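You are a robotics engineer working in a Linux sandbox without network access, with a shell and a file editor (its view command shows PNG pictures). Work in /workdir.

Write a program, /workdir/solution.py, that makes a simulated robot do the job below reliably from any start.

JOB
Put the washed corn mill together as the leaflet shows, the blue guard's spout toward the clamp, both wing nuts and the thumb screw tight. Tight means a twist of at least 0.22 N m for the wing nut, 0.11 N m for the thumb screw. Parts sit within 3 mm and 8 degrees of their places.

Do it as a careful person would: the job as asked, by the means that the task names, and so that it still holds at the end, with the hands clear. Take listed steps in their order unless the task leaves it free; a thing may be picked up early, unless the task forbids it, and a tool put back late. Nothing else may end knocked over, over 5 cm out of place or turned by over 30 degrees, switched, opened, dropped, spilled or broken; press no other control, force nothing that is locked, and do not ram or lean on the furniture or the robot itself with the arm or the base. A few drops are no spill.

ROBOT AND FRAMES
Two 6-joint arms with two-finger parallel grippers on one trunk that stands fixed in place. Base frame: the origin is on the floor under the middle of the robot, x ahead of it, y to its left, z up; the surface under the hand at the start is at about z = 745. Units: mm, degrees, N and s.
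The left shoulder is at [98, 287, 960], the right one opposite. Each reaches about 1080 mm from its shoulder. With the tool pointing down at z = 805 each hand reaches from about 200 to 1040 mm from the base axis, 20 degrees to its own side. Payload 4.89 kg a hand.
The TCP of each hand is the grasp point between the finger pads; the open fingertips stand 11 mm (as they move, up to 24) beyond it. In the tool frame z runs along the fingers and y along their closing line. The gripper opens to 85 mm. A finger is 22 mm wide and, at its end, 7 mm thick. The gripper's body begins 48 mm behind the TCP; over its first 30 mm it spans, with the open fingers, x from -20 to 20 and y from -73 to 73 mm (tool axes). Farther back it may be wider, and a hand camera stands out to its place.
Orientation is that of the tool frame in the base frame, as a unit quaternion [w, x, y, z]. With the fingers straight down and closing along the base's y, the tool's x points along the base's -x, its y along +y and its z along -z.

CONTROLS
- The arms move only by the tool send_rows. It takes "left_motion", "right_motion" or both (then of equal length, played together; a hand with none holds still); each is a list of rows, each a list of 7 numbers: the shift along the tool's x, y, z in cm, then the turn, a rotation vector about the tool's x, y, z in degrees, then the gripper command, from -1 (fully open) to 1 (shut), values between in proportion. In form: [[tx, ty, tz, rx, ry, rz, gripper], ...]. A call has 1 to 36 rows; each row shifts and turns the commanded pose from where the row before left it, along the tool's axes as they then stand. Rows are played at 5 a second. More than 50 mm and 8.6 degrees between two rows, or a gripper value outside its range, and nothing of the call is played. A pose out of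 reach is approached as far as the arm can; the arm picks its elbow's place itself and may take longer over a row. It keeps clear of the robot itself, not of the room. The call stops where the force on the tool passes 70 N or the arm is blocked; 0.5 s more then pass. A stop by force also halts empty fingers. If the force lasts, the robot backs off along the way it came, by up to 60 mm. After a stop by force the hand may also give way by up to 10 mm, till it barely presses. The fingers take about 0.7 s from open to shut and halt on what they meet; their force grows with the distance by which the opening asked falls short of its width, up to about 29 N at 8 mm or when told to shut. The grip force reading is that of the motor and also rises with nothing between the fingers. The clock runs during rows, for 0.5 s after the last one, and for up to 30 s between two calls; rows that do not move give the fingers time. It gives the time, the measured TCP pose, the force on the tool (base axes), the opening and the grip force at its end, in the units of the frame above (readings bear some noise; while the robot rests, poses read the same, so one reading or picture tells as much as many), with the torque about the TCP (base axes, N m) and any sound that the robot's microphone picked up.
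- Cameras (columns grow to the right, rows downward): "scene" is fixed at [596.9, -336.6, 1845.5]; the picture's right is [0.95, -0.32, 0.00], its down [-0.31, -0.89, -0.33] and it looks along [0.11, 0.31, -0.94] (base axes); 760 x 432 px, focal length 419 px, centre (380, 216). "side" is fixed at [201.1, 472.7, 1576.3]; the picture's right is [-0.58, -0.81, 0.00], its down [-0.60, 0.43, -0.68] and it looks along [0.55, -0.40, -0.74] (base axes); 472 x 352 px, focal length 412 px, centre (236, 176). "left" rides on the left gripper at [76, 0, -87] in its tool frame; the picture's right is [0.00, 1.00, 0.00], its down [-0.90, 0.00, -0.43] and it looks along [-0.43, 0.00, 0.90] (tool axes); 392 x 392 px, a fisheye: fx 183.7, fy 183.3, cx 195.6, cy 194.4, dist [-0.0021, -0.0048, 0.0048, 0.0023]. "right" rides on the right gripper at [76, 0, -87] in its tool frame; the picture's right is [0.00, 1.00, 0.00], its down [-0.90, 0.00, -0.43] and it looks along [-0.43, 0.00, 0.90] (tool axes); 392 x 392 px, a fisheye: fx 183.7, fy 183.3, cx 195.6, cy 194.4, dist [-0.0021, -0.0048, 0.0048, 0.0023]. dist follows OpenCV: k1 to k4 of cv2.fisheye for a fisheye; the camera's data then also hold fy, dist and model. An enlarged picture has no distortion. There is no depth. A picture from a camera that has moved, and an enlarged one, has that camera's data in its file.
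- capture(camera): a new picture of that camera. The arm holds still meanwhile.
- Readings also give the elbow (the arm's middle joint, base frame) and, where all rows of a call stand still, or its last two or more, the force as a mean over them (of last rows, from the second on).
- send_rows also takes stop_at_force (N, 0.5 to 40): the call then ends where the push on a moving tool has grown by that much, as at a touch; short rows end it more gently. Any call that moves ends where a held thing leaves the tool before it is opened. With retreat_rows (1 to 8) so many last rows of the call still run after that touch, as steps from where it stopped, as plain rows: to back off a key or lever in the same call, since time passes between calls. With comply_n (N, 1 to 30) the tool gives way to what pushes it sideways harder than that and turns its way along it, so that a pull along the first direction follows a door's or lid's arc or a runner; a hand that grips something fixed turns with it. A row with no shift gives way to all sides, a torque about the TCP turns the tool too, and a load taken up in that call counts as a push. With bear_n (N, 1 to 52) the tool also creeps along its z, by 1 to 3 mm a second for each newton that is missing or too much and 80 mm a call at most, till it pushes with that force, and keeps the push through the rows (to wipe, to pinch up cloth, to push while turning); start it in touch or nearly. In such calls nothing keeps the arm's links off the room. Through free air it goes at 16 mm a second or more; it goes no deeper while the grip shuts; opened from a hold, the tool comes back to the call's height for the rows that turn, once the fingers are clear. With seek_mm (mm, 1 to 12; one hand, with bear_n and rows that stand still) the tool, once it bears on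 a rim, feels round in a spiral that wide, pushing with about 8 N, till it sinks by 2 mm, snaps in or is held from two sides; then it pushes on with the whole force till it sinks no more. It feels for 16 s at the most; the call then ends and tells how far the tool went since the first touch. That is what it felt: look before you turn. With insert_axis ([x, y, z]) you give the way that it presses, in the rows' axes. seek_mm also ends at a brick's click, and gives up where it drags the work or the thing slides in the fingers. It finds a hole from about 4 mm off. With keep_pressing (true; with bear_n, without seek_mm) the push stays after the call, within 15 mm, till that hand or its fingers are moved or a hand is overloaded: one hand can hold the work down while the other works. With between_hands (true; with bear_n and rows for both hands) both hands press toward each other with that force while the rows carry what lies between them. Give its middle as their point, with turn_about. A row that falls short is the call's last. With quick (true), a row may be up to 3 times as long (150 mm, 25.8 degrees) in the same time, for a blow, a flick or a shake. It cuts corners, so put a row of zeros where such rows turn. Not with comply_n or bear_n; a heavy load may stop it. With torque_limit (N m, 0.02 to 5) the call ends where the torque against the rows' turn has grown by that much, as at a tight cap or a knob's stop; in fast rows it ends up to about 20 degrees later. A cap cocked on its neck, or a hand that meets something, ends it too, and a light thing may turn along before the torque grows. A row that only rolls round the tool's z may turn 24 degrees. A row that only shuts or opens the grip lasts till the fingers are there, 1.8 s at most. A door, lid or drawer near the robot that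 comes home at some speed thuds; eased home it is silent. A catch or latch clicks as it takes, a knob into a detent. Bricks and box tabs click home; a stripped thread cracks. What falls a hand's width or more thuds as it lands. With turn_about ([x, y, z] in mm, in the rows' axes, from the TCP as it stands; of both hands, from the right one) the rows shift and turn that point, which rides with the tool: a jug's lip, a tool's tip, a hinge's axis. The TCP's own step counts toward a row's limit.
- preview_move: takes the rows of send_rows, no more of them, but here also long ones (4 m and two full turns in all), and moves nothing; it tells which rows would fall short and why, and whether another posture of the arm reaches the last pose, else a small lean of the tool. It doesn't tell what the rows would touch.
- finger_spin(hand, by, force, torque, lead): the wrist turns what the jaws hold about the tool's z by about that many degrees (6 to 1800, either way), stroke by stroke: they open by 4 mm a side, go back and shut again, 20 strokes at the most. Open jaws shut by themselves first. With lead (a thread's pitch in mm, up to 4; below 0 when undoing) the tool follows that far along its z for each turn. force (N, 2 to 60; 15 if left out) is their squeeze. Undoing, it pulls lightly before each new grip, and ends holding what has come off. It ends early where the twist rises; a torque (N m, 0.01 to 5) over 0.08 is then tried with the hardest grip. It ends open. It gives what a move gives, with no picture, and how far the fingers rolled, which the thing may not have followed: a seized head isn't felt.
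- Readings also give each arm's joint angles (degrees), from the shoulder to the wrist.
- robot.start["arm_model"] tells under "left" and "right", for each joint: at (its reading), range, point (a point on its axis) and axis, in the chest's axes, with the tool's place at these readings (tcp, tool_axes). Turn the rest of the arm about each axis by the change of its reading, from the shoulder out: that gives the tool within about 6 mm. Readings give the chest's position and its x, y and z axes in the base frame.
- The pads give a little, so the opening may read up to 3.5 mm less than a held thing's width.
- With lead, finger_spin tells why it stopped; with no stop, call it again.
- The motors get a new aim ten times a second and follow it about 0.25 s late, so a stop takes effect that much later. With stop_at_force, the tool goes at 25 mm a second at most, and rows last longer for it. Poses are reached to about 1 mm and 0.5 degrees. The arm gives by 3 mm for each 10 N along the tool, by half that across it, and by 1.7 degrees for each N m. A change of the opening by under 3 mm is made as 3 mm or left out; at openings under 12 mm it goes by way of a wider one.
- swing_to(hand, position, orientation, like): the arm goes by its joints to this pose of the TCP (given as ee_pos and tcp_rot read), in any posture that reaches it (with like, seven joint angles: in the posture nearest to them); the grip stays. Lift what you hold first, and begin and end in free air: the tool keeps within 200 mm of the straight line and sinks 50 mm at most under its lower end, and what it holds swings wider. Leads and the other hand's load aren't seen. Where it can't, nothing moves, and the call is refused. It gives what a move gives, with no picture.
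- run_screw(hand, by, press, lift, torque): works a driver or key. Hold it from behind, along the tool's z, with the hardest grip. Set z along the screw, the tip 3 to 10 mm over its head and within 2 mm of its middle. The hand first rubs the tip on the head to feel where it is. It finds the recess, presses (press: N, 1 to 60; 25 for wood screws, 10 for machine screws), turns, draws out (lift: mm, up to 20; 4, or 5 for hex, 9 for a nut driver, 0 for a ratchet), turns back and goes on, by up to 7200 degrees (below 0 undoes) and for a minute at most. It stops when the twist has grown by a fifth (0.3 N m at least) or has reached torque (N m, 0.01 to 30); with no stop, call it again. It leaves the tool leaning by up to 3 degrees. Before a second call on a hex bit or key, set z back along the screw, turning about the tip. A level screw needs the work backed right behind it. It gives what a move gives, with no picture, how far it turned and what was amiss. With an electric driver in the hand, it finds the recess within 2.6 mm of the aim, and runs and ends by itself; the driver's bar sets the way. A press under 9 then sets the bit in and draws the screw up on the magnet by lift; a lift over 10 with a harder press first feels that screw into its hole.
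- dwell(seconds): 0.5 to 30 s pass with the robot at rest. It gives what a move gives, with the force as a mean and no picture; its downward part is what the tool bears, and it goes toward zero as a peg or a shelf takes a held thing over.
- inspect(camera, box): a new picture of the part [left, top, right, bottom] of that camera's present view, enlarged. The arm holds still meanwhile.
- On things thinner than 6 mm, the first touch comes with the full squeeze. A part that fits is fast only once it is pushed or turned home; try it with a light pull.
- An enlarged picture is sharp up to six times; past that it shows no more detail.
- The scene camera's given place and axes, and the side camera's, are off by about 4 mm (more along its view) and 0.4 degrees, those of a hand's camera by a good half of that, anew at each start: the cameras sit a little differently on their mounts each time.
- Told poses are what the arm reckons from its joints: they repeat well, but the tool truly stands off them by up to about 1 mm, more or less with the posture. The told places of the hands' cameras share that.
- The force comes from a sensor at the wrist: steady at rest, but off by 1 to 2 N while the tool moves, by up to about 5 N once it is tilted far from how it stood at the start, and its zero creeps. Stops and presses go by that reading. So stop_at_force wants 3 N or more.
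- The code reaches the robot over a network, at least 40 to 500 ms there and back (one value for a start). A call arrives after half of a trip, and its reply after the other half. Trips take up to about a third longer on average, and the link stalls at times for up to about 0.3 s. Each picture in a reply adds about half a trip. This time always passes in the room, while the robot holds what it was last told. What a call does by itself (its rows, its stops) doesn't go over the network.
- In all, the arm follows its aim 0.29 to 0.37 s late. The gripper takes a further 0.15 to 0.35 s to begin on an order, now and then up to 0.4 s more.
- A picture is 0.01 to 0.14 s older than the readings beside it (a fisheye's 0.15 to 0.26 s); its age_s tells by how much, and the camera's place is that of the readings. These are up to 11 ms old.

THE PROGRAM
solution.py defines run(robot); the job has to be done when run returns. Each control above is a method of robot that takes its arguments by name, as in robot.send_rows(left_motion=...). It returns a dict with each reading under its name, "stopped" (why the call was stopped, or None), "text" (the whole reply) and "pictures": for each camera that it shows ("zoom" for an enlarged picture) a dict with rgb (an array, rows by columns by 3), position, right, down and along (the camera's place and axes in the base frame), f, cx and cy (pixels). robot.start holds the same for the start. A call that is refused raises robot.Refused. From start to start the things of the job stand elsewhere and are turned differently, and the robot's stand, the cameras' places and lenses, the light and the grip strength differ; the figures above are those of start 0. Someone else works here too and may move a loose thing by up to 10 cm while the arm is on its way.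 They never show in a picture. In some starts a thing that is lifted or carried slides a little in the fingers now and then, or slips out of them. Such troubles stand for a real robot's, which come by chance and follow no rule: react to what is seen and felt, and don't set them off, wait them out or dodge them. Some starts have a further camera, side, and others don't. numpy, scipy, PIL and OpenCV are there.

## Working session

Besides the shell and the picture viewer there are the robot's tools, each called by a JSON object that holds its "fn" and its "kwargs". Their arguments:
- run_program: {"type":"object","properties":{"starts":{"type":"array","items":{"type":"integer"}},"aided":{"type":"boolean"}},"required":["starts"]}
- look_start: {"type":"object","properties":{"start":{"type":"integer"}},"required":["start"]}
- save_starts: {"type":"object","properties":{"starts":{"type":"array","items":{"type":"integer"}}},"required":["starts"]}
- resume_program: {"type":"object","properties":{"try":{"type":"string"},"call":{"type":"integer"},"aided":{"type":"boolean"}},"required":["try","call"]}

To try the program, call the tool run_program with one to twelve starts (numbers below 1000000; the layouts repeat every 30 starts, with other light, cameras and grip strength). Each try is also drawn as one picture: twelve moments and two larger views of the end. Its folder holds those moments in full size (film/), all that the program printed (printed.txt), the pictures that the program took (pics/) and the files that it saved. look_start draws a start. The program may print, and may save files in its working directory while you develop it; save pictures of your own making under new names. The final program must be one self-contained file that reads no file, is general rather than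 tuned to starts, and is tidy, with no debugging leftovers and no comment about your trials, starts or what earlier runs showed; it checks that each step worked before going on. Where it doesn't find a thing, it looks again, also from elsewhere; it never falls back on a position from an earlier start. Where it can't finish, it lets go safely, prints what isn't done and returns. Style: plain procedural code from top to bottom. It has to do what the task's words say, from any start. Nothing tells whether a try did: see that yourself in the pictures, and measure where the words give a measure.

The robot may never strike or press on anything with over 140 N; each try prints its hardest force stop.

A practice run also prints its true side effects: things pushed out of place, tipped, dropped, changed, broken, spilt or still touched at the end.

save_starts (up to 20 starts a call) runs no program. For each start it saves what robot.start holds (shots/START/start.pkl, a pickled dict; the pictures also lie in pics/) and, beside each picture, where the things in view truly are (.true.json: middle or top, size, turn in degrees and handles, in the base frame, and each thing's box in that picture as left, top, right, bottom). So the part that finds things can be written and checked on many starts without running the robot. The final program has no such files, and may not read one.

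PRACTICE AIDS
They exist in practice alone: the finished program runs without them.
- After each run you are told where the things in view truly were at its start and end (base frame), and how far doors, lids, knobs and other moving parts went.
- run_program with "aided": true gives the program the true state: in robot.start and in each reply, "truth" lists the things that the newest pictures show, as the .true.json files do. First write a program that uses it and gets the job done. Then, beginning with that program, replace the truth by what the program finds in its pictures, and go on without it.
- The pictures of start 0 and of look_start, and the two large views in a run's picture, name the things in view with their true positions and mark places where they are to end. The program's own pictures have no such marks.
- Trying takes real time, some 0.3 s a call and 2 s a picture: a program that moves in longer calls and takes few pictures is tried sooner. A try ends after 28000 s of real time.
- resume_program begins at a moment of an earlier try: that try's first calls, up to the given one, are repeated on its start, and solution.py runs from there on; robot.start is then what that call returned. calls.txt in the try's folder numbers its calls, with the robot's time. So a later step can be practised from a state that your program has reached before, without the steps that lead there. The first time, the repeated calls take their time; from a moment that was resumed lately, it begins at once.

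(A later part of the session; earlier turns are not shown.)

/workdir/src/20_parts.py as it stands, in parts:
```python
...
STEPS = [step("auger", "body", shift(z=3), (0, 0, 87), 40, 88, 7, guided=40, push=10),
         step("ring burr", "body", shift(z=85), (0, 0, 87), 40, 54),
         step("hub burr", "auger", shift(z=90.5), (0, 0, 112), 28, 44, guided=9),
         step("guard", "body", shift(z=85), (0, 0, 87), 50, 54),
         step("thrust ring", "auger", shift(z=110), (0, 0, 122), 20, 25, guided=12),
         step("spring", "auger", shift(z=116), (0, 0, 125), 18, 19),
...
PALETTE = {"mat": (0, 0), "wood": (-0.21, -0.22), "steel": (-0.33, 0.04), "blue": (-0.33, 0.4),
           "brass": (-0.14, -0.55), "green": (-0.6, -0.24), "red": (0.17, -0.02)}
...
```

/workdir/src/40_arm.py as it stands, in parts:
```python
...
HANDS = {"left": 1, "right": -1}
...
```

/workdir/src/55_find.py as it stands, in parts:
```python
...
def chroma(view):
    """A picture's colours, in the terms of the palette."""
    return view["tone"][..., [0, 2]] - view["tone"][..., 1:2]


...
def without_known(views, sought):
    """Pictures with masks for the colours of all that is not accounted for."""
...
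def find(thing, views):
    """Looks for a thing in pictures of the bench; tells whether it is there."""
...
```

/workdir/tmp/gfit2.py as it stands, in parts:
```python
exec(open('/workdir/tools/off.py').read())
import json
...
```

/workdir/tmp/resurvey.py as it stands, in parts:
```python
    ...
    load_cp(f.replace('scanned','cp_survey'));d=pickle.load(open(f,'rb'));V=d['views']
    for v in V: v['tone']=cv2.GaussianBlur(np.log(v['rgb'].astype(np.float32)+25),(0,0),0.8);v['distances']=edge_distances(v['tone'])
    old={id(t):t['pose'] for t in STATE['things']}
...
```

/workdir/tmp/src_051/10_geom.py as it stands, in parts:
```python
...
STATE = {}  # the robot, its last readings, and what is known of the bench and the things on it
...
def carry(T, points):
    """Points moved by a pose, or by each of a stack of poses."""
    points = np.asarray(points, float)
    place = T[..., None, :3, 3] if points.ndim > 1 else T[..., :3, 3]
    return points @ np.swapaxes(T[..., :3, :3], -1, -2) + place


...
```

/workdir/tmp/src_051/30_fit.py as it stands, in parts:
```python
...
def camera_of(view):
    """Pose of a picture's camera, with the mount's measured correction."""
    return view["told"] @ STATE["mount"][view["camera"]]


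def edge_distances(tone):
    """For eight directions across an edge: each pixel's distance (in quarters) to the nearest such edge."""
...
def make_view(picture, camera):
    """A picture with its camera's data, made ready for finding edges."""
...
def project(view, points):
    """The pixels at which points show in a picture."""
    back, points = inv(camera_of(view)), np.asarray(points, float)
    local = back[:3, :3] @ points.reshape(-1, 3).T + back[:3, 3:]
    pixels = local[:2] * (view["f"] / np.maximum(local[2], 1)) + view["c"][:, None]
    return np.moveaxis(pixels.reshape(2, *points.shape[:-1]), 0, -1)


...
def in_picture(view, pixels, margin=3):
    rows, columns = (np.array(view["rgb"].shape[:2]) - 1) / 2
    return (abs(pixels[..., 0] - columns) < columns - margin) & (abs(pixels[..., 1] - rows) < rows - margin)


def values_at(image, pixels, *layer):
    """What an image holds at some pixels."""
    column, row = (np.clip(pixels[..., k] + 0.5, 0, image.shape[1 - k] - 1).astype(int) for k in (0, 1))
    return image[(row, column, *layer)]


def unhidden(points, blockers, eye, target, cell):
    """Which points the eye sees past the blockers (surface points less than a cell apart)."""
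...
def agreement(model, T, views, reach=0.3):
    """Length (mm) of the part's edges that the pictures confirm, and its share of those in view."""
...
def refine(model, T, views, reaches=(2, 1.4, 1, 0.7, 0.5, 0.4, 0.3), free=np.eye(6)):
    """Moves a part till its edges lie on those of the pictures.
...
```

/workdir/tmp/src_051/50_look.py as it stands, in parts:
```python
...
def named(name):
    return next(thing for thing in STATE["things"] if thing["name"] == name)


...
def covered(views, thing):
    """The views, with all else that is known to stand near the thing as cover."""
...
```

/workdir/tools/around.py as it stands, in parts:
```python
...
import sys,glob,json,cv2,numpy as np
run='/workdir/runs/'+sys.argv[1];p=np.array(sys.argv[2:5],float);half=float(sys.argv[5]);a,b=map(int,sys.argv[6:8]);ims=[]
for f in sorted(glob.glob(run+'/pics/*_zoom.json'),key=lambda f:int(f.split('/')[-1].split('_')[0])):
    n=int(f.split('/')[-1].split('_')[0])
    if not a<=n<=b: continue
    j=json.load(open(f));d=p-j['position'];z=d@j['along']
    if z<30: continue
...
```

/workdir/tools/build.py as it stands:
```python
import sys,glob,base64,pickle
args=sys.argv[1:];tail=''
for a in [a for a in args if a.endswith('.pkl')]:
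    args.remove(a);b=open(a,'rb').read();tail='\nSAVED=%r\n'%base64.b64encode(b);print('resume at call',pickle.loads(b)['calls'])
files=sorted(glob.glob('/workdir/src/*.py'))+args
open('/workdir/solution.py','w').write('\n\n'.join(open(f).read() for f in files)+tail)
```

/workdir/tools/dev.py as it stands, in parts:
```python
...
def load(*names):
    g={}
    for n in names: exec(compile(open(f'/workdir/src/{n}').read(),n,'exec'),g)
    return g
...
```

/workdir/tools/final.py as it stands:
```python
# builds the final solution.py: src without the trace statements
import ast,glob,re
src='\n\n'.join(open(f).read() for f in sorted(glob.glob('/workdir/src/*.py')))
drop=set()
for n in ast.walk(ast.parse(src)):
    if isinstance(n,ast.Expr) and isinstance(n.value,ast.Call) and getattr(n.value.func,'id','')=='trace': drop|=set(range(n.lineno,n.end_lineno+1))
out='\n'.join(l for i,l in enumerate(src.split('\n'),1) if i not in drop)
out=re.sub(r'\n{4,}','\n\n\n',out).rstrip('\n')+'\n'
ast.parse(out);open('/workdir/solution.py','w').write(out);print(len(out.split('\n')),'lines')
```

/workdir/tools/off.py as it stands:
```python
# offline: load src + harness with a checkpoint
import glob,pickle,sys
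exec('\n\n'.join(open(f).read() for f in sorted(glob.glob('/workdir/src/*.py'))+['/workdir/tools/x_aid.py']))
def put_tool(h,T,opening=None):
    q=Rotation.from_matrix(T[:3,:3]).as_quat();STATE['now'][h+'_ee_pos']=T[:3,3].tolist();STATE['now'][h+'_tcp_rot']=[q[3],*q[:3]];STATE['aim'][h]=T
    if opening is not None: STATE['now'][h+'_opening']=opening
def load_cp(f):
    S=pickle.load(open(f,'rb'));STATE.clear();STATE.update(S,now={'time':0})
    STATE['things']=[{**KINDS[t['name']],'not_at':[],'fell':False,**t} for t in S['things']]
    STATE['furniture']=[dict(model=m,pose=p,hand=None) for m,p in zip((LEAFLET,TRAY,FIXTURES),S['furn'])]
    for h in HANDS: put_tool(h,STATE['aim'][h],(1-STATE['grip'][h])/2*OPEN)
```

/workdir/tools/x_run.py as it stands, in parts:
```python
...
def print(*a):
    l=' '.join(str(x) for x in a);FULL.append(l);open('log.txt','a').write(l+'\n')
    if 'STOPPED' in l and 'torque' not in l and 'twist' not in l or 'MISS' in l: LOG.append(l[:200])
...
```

View /workdir/tmp/a.png

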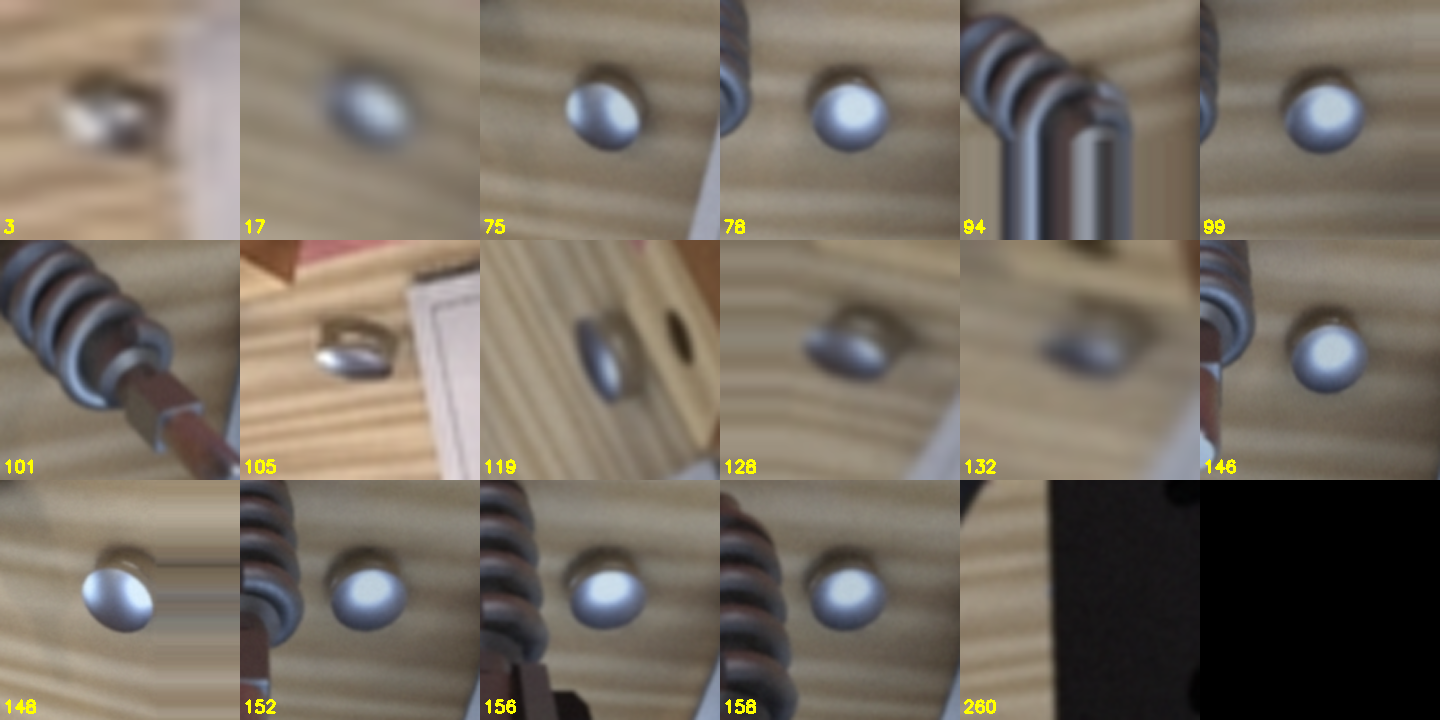

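```bash
cd /workdir; cat > tools/lastpics.py <<'EOF'
# lastpics.py RUN first last: the pictures with these numbers, and the point each looks at on the bench
import sys,glob,json,cv2,numpy as np
run='/workdir/runs/'+sys.argv[1];a,b=map(int,sys.argv[2:4]);ims=[];n0=int(sys.argv[4]) if len(sys.argv)>4 else 200
for f in sorted(glob.glob(run+'/pics/*_zoom.json'),key=lambda f:int(f.split('/')[-1].split('_')[0])):
    n=int(f.split('/')[-1].split('_')[0])
    if not a<=n<=b: continue
    j=json.load(open(f));im=cv2.imread(f[:-4]+'png');h=im.shape[0]/2
    r=np.array(j['along'])+np.array(j['right'])*(h-j['cx'])/j['f']+np.array(j['down'])*(h-j['cy'])/j['f'];p=j['position']+r*(757-j['position'][2])/r[2]
    c=cv2.resize(im,(n0,n0),interpolation=cv2.INTER_AREA);cv2.putText(c,'%d %.0f,%.0f'%(n,p[0],p[1]),(3,n0-6),0,.45,(0,255,255),1);ims.append(c)
print(len(ims));w=1400//n0;ims=ims[:w*6]
while len(ims)%w: ims.append(ims[0]*0)
cv2.imwrite('/workdir/tmp/a.png',np.vstack([np.hstack(ims[k:k+w]) for k in range(0,len(ims),w)]))
EOF
ls runs/059_start133/pics | sed 's/_.*//' | sort -n | tail -1; ./py tools/lastpics.py 059_start133 415 999
```

```text
461
23
```

View /workdir/tmp/a.png

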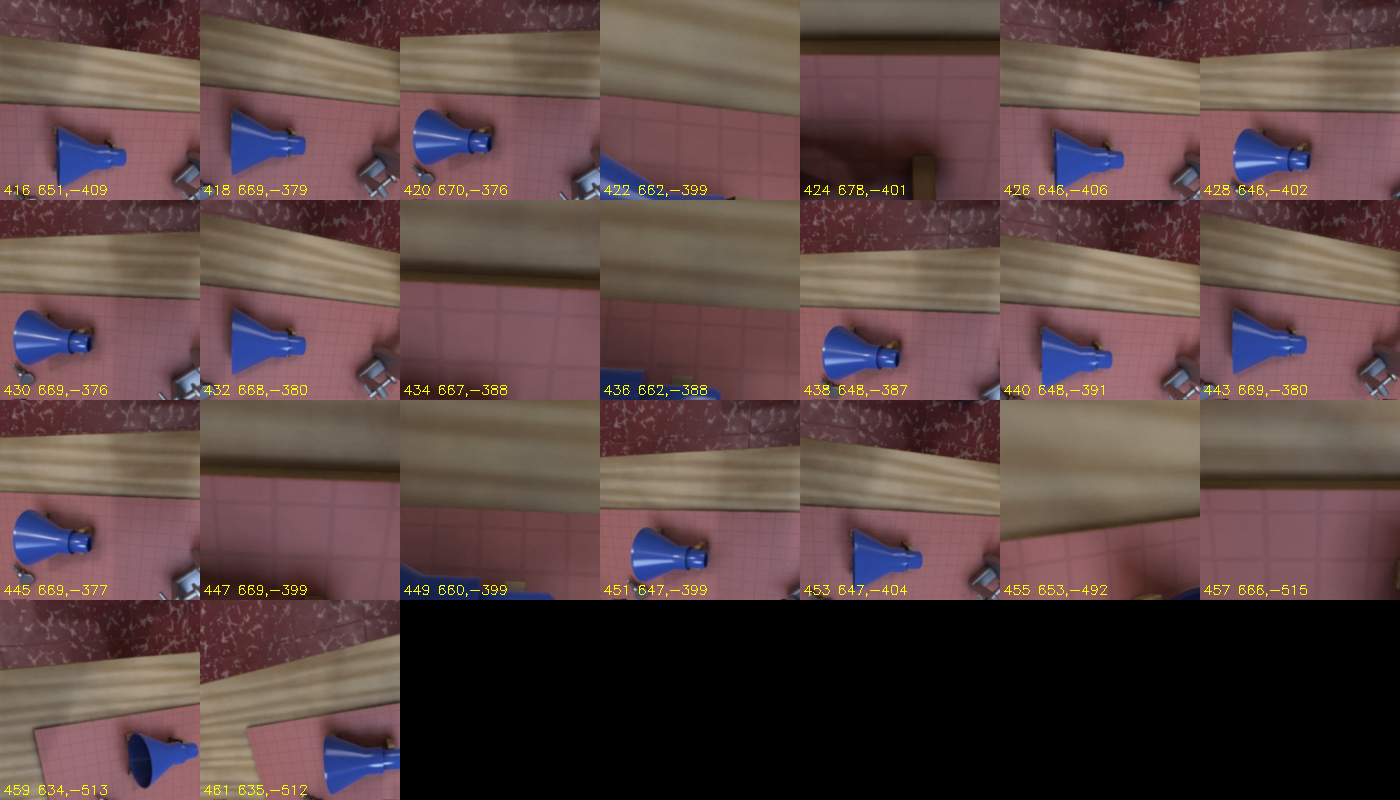

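```bash
cd /workdir; ls runs/059_start132/pics | sed 's/_.*//' | sort -n | tail -1; ./py tools/lastpics.py 059_start132 455 999
```

```text
546
41
```

View /workdir/tmp/a.png

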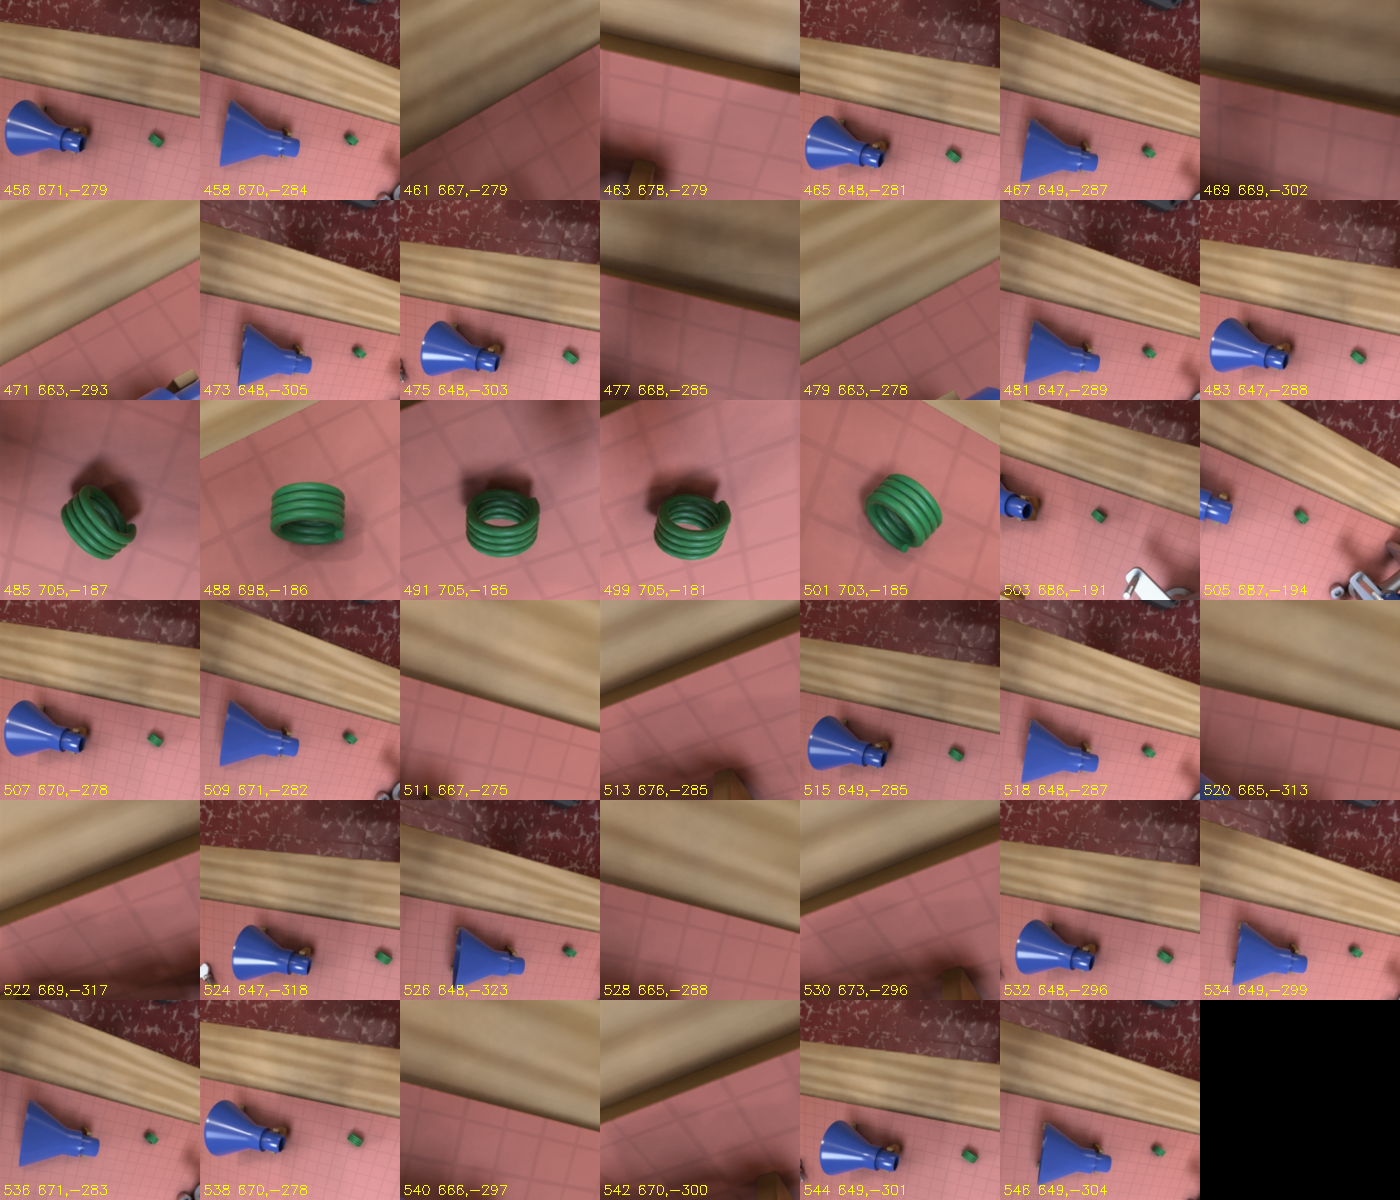

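```bash
cd /workdir; ./py tools/lastpics.py 059_start132 372 455
```

```text
28
```

View /workdir/tmp/a.png

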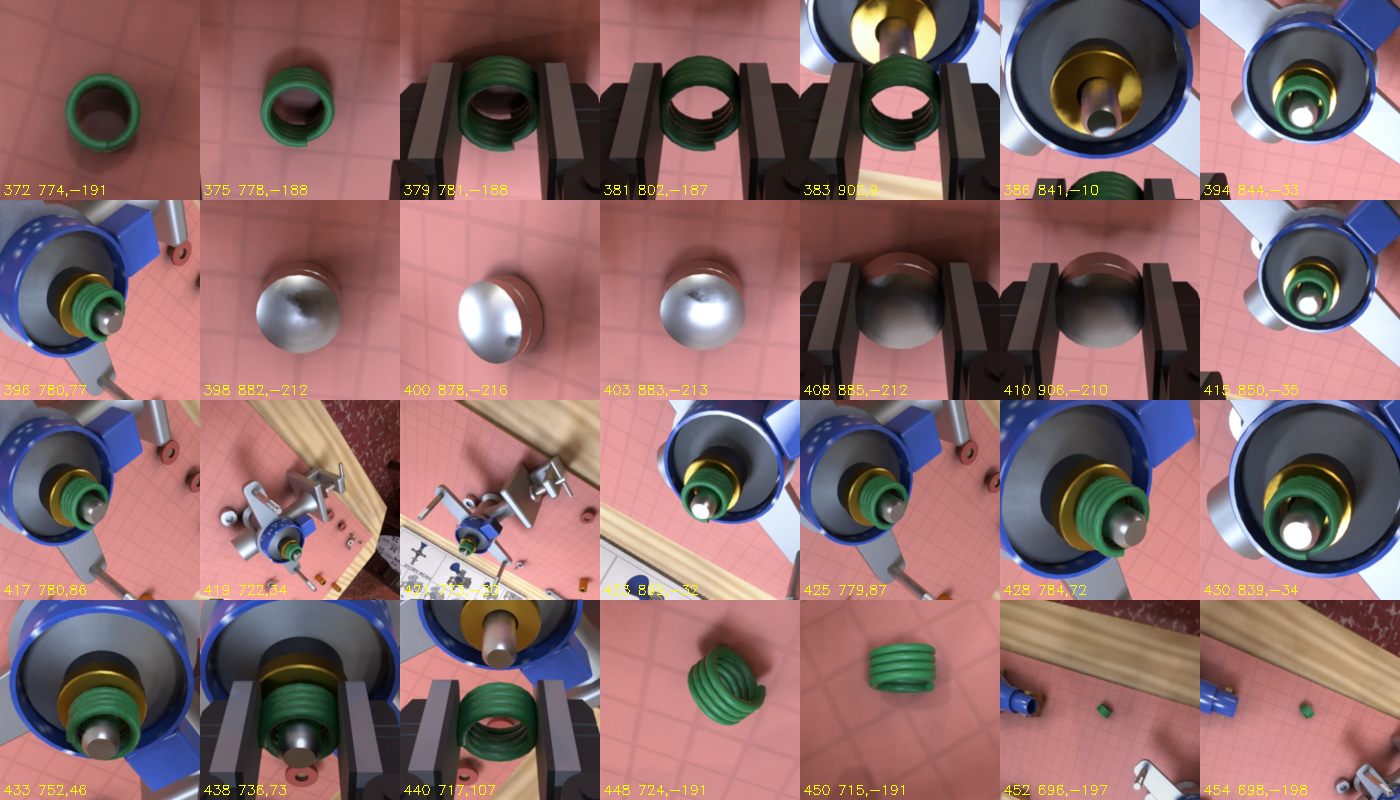

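```bash
cd /workdir
cat > tmp/hook.py <<'EOF'
STEPS_ALL=STEPS
def carry_on(first): pass
EOF
./py tools/build.py tools/x_aid.py tools/x_run.py tmp/hook.py
```

```text
(no output)
```

{"fn": "run_program", "kwargs": {"starts": [132,133], "aided": true}}

```text
start 132: the program ran to its end; ended at 248 s after 104 calls; force stops 0; side effects: none; picture: runs/060_start132/film.png
truly, at the start (base frame, mm): mill body middle [755.0, -47.0, 826.0], turned 5.0 degrees; auger middle [764.0, -262.0, 769.0], turned 57.0 degrees; ring burr middle [752.0, 344.0, 757.0], turned -97.0 degrees; hub burr middle [785.0, 210.0, 763.0], turned -90.0 degrees; meal guard middle [795.0, 115.0, 765.0], turned 180.0 degrees; thrust ring middle [864.0, -473.0, 757.0], turned -149.0 degrees; mill spring middle [726.0, -423.0, 761.0], turned -32.0 degrees; thrust cup middle [880.0, -212.0, 760.0], turned 34.0 degrees; mill yoke middle [962.0, 285.0, 779.0], turned 171.0 degrees; spacer sleeve middle [854.0, 330.0, 769.0], turned 168.0 degrees; fibre washer middle [705.0, 180.0, 766.0], turned -90.0 degrees; spacer sleeve middle [849.0, 234.0, 769.0], turned 144.0 degrees; fibre washer middle [705.0, 120.0, 766.0], turned -90.0 degrees; mill hopper middle [730.0, -329.0, 796.0], turned 90.0 degrees; wing nut middle [723.0, 252.0, 764.0], turned 19.0 degrees; wing nut middle [904.0, 92.0, 764.0], turned -15.0 degrees
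truly, at the end (base frame, mm): mill body middle [755.0, -47.0, 826.0], turned 5.0 degrees; auger middle [764.0, -262.0, 769.0], turned 57.0 degrees; ring burr middle [752.0, 344.0, 757.0], turned -97.0 degrees; hub burr middle [785.0, 210.0, 763.0], turned -90.0 degrees; meal guard middle [795.0, 115.0, 765.0], turned 180.0 degrees; thrust ring middle [864.0, -473.0, 757.0], turned -149.0 degrees; mill spring middle [726.0, -423.0, 761.0], turned -32.0 degrees; thrust cup middle [880.0, -212.0, 760.0], turned 34.0 degrees; mill yoke middle [962.0, 285.0, 779.0], turned 171.0 degrees; spacer sleeve middle [854.0, 330.0, 769.0], turned 168.0 degrees; fibre washer middle [705.0, 180.0, 766.0], turned -90.0 degrees; spacer sleeve middle [849.0, 234.0, 769.0], turned 144.0 degrees; fibre washer middle [705.0, 120.0, 766.0], turned -90.0 degrees; mill hopper middle [730.0, -329.0, 796.0], turned 90.0 degrees; wing nut middle [723.0, 252.0, 764.0], turned 19.0 degrees; wing nut middle [904.0, 92.0, 764.0], turned -15.0 degrees
fitted 0 picks [0, 0, 0, 0, 0, 0, 0, 0, 0, 0, 0, 0, 0, 0, 0, 0, 0] t 247.3 calls 104 cpu 133 wall 259 in calls {'send_rows': 83, 'inspect': 42, 'capture': 1}

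start 133: the program ran to its end; ended at 209 s after 104 calls; force stops 0; side effects: none; picture: runs/060_start133/film.png
truly, at the start (base frame, mm): mill body middle [738.0, -195.0, 826.0], turned -163.0 degrees; auger middle [980.0, -494.0, 812.0], turned 3.0 degrees; ring burr middle [660.0, 188.0, 757.0], turned 51.0 degrees; hub burr middle [763.0, 179.0, 763.0], turned -12.0 degrees; meal guard middle [818.0, 19.0, 765.0], turned 179.0 degrees; thrust ring middle [748.0, -536.0, 757.0], turned -49.0 degrees; mill spring middle [897.0, -514.0, 761.0], turned -42.0 degrees; thrust cup middle [1023.0, -449.0, 751.0], turned 92.0 degrees; mill yoke middle [930.0, 120.0, 779.0], turned 0.0 degrees; spacer sleeve middle [808.0, 270.0, 753.0], turned 9.0 degrees; fibre washer middle [705.0, 80.0, 766.0], turned -90.0 degrees; spacer sleeve middle [839.0, 210.0, 769.0], turned -84.0 degrees; fibre washer middle [705.0, 20.0, 766.0], turned -90.0 degrees; mill hopper middle [730.0, -429.0, 796.0], turned 90.0 degrees; wing nut middle [870.0, 154.0, 764.0], turned 109.0 degrees; wing nut middle [1043.0, 80.0, 755.0], turned 27.0 degrees
truly, at the end (base frame, mm): mill body middle [738.0, -195.0, 826.0], turned -163.0 degrees; auger middle [980.0, -494.0, 812.0], turned 3.0 degrees; ring burr middle [660.0, 188.0, 757.0], turned 51.0 degrees; hub burr middle [763.0, 179.0, 763.0], turned -12.0 degrees; meal guard middle [818.0, 19.0, 765.0], turned 179.0 degrees; thrust ring middle [748.0, -536.0, 757.0], turned -49.0 degrees; mill spring middle [897.0, -514.0, 761.0], turned -42.0 degrees; thrust cup middle [1023.0, -449.0, 751.0], turned 92.0 degrees; mill yoke middle [930.0, 120.0, 779.0], turned 0.0 degrees; spacer sleeve middle [808.0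, 270.0, 753.0], turned 9.0 degrees; fibre washer middle [705.0, 80.0, 766.0], turned -90.0 degrees; spacer sleeve middle [839.0, 210.0, 769.0], turned -84.0 degrees; fibre washer middle [705.0, 20.0, 766.0], turned -90.0 degrees; mill hopper middle [730.0, -429.0, 796.0], turned 90.0 degrees; wing nut middle [870.0, 154.0, 764.0], turned 109.0 degrees; wing nut middle [1043.0, 80.0, 755.0], turned 27.0 degrees
fitted 0 picks [0, 0, 0, 0, 0, 0, 0, 0, 0, 0, 0, 0, 0, 0, 0, 0, 0] t 209.3 calls 104 cpu 149 wall 264 in calls {'send_rows': 76, 'inspect': 38, 'capture': 1}
```

```bash
cd /workdir; ./py tools/final.py >/dev/null; tail -2 runs/060_start13[23]/log.txt | cut -c1-330; cat > tools/fv.py <<'EOF'
# views of a final run, with the calibration of a dev survey of the same start
exec(open('/workdir/tools/off.py').read())
import json,time
def fview(run,n,h='right'):
    j=json.load(open('/workdir/runs/%s/pics/%03d_zoom.json'%(run,n)));j['rgb']=cv2.imread('/workdir/runs/%s/pics/%03d_zoom.png'%(run,n))[...,::-1].copy()
    return dict(make_view(j,h),load=None,carried=np.zeros((0,3)))
def scanned(run):
    V=pickle.load(open('/workdir/runs/%s/scanned.pkl'%run,'rb'))['views']
    for v in V: v['tone']=cv2.GaussianBlur(np.log(v['rgb'].astype(np.float32)+25),(0,0),0.8);v['distances']=edge_distances(v['tone'])
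    return V
EOF
cat > tmp/f1.py <<'EOF'
exec(open('/workdir/tools/fv.py').read())
load_cp('runs/060_start133/cp_survey.pkl');STATE['loud']=1;cup=named('cup')
V=without_known(scanned('060_start133'),cup);find(cup,V);ims=[]
for a,b in ((418,420),(426,428),(451,453)):
    print(a,b);V=without_known([fview('059_start133',a),fview('059_start133',b)],cup);find(cup,V)
    for v in V:
        im=v['rgb'].copy();im[v['masks']['steel']]=(0,255,255);ims.append(im[...,::-1])
cv2.imwrite('/workdir/tmp/a.png',np.vstack([np.hstack(ims[:3]),np.hstack(ims[3:])]))
EOF
./py tmp/f1.py
```

```text
   0.0 merit   cup [670.82 185.09 758.53] yaw 91.9 tilt 75.9 score 0.20 share 0.48 aloft -9.1
   0.0 merit   cup [670.14 185.24 764.69] yaw -94.4 tilt 92.2 score 0.36 share 0.46 aloft -1.9
   0.0 merit   cup [671.73 186.4  757.81] yaw -99.9 tilt 96.1 score 0.33 share 0.58 aloft -9.0
   0.0 merit   cup [671.46 191.89 772.24] yaw 90.3 tilt 89.3 score 0.00 share 0.66 aloft 5.7
   0.0 merit   cup [658.67 183.17 758.08] yaw 21.0 tilt 40.7 score 0.22 share 0.28 aloft -9.0
   0.0 merit   cup [672.58 185.58 755.45] yaw 82.2 tilt 88.3 score 0.08 share 0.49 aloft -11.2
   0.0 merit   cup [ 671.46 -399.95  770.37] yaw 90.6 tilt 89.4 score 0.00 share 0.49 aloft 3.8
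   0.0 merit   cup [ 668.13 -381.96  764.07] yaw 90.0 tilt 90.8 score 0.19 share 0.48 aloft -2.4
418 420
   0.0 merit   cup [ 781.98 -237.05  771.1 ] yaw -119.7 tilt 89.4 score 0.36 share 0.38 aloft 4.6
   0.0 merit   cup [ 792.84 -249.03  770.89] yaw 45.1 tilt 80.1 score 0.30 share 0.34 aloft 3.5
   0.0 merit   cup [ 780.29 -250.19  762.93] yaw 132.0 tilt 98.8 score 0.26 share 0.19 aloft -4.0
   0.0 merit   cup [ 791.85 -247.99  770.39] yaw -139.2 tilt 100.2 score 0.26 share 0.24 aloft 3.5
426 428
   0.0 merit   cup [ 780.05 -259.81  773.61] yaw -13.2 tilt 95.8 score 0.20 share 0.20 aloft 6.8
   0.0 merit   cup [ 782.29 -254.74  766.07] yaw -177.9 tilt 80.7 score 0.26 share 0.21 aloft -1.3
451 453
   0.0 merit   cup [ 778.29 -249.45  764.53] yaw -44.2 tilt 92.9 score 0.34 share 0.32 aloft -2.1
   0.0 merit   cup [ 778.85 -248.2   765.47] yaw 135.8 tilt 86.5 score 0.29 share 0.28 aloft -1.3
   0.0 merit   cup [ 774.79 -251.88  764.47] yaw -16.9 tilt 82.8 score 0.25 share 0.25 aloft -2.7tail: option used in invalid context -- 2
```

View /workdir/tmp/a.png

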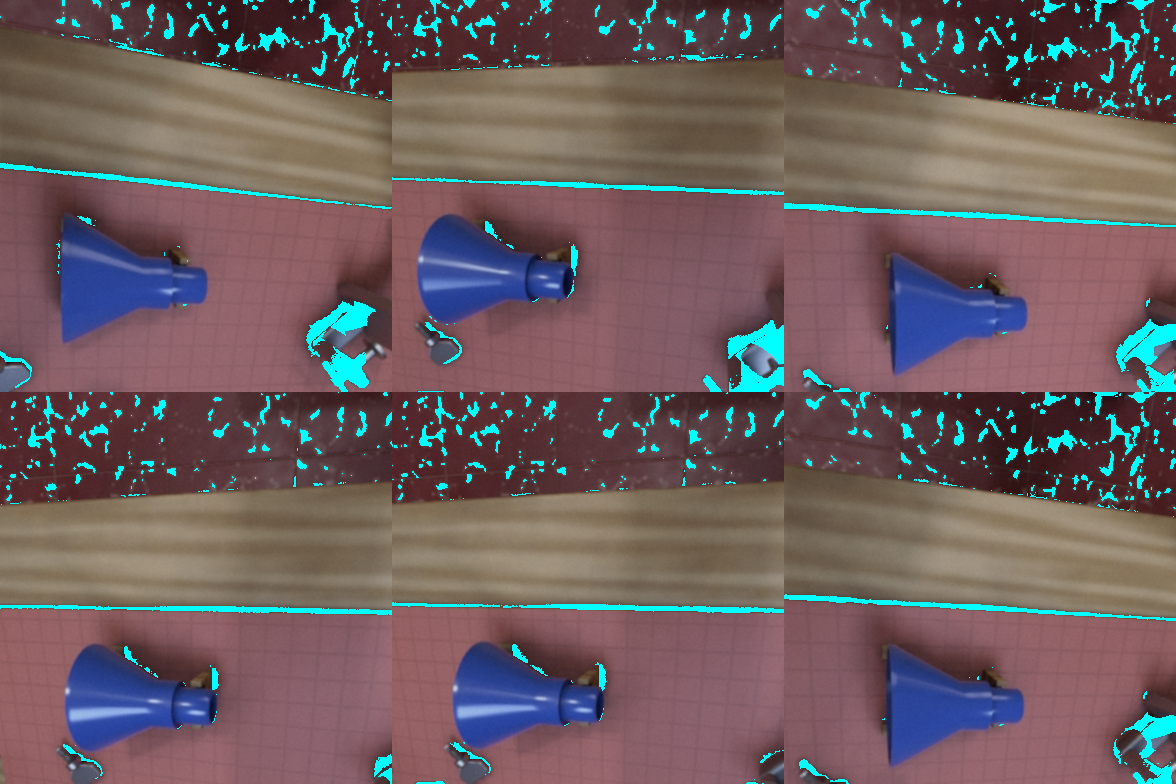

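```bash
cd /workdir; cat > tmp/shares.py <<'EOF'
import glob,re,numpy as np
R={}
for f in sorted(glob.glob('/workdir/runs/0[3-9]*/log.txt')):
    if int(f.split('/')[-2][:3])<38: continue
    for l in open(f):
        m=re.match(r'\s*[\d.]+ locate\s+([a-z ]+) \[.*moved \[(.*?)\].*share (\S+) (\d)',l)
        if m: R.setdefault(m.group(1),[]).append(float(m.group(3)))
for k,v in R.items(): print(k,len(v),'med %.2f'%np.median(v),' '.join('%.2f'%a for a in sorted(v) if .2<a<.52))
EOF
./py tmp/shares.py
cat > tmp/colours.py <<'EOF'
exec(open('/workdir/tools/fv.py').read())
import re,os
out=[]
def tints(thing,T,views):
    res=[]
    for view in covered(views,thing):
        points=carry(T,thing['model']['hull'][::7]);eye=camera_of(view)[:3,3]
        k=in_picture(view,project(view,points))
        if len(view['cover']): k&=unhidden(points,view['cover'],eye,points.mean(0),2.0)
        c=values_at(chroma(view),project(view,points[k]))-STATE['mat colour'][view['camera']]
        res.append(cdist(c,list(PALETTE.values())).argmin(1))
    res=np.concatenate(res);return np.bincount(res,minlength=7)/max(len(res),1)
if __name__=='__main__' and len(sys.argv)>1:
  runs=[r for r in sorted(glob.glob('/workdir/runs/0[45]*')) if os.path.exists(r+'/cp_15.pkl') and os.path.exists(r+'/cp_survey.pkl')][::-1][int(sys.argv[1])::2]
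  t00=time.time()
  for run in runs:
    if time.time()-t00>200: break
    name=run.split('/')[-1];calls=[l.split() for l in open(run+'/calls.txt') if re.match(r'\d+ ',l)]
    nums=sorted(int(f.split('/')[-1].split('_')[0]) for f in glob.glob(run+'/pics/*_zoom.png'));ins=list(zip([int(c[0]) for c in calls if c[3]=='inspect'],nums))
    for k in range(16):
        load_cp(run+'/cp_%02d.pkl'%k);n=STATE['calls']
        ev=[('locate',next(t for t in STATE['things'] if t['name']==STEPS[k]['part'] and t['seat'] is None),[p for c,p in ins if c>n][:2])]
        if k: ev.append(('check',[t for t in STATE['things'] if t['name']==STEPS[k-1]['part'] and t['seat'] is not None][-1],[p for c,p in ins if c<=n][-2:]))
        for tag,t,ps in ev:
            V=[fview(name,p) for p in ps];best=None
            for h in HANDS:
                W=[dict(v,camera=h) for v in V];T=refine(t['model'],t['pose'],covered(W,t),(2,1,.5,.3));s=agreement(t['model'],T,covered(W,t))[1]
                if best is None or s>best[0]: best=(s,T,W)
            if best[0]>.33: out.append((tag,t['name'],name,best[0],tints(t,best[1],best[2])))
  pickle.dump(out,open('/workdir/tmp/col%s.pkl'%sys.argv[1],'wb'))
EOF
(./py tmp/colours.py 0 & ./py tmp/colours.py 1; wait); cat > tmp/c2.py <<'EOF'
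import pickle,numpy as np
D=sum([pickle.load(open('/workdir/tmp/col%d.pkl'%k,'rb')) for k in (0,1)],[]);R={}
for tag,n,run,s,c in D: R.setdefault((n,tag),[]).append(c)
print(len({d[2] for d in D}),'runs; mat wood steel blue brass green red (min-max)')
for k,v in R.items(): v=np.array(v);print('%-12s %-6s %3d'%(*k,len(v)),' '.join('%3.0f-%-3.0f'%(a*100,b*100) for a,b in zip(v.min(0),v.max(0))))
EOF
./py tmp/c2.py
```

```text
body 64 med 0.60 0.47 0.48 0.48 0.48 0.48 0.50 0.51
auger 80 med 0.55 0.35 0.36 0.37 0.40 0.40 0.41 0.42 0.43 0.43 0.43 0.45 0.45 0.46 0.47 0.47 0.47 0.47 0.47 0.47 0.48 0.49 0.49 0.49 0.49 0.49 0.50 0.50 0.50 0.51 0.51
ring burr 62 med 0.68 0.47 0.49
hub burr 57 med 0.80 
guard 68 med 0.75 
thrust ring 56 med 0.84 
spring 70 med 0.66 0.46 0.49 0.50
cup 65 med 0.71 0.43
sleeve 109 med 0.84 
yoke 76 med 0.65 
washer 109 med 0.85 0.24 0.40 0.40
wing nut 143 med 0.67 0.23 0.39 0.50 0.50
thumb screw 85 med 0.61 0.49 0.49 0.50 0.51 0.51
hopper 61 med 0.68 0.22
40 runs; mat wood steel blue brass green red (min-max)
auger        locate  20   1-94    0-53    6-79    0-1     0-0     0-0     0-1  
auger        check   40   6-28    3-18   57-90    0-2     0-0     0-0     0-0  
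hub burr     locate  40   2-18    0-11   79-93    0-0     0-0     0-0     0-3  
ring burr    check   40   0-2     0-4    92-100   0-6     0-0     0-0     0-0  
guard        locate  40   7-32    0-0     1-11   64-92    0-0     0-0     0-1  
hub burr     check   40   0-4     0-7    90-99    0-1     0-0     0-0     0-0  
thrust ring  locate  40   0-9     0-15    0-12    0-0    73-95    0-0     2-10 
guard        check   40   0-3     0-0    10-32   67-89    0-0     0-0     0-0  
spring       locate  39   2-18    4-23    0-2     0-17    0-1    64-92    0-4  
thrust ring  check   40   0-5     8-36    3-27    0-3    51-85    0-0     0-0  
cup          locate  40   0-56    0-41   32-87    0-6     0-0     0-0     0-17 
spring       check   40   0-5     1-6     4-16    0-5     0-17   67-89    0-0  
sleeve       locate  79   0-9     0-18    0-15    0-0    52-97    0-11    0-31 
cup          check   40   0-20    0-15   59-97    0-10    0-3     0-6     0-1  
sleeve       check   80   0-10    3-21    2-16    0-0    59-81    0-6     0-14 
yoke         locate  40   1-33    0-24   65-90    0-0     0-0     0-0     0-4  
washer       locate  80   1-31    0-2     0-1     0-0     0-0     0-0    69-99 
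yoke         check   40   2-16    0-11   77-97    0-1     0-0     0-0     0-1  
washer       check   80   6-34    0-7     3-19    0-3     0-0     0-0    53-88 
wing nut     locate  78   0-58    0-83   17-76    0-16    0-0     0-0     0-35 
wing nut     check   80   9-42    0-25   47-85    0-16    0-0     0-0     0-8  
thumb screw  locate  39  15-47    0-40   15-78    0-34    0-1     0-0     0-23 
hopper       locate  36   1-8     0-1     0-6    86-98    0-0     0-0     0-0  
thumb screw  check   39   3-59    2-37   27-90    0-3     0-0     0-0     0-1  
ring burr    locate  38  12-33    0-16   67-77    0-4     0-0     0-0     0-3  
```

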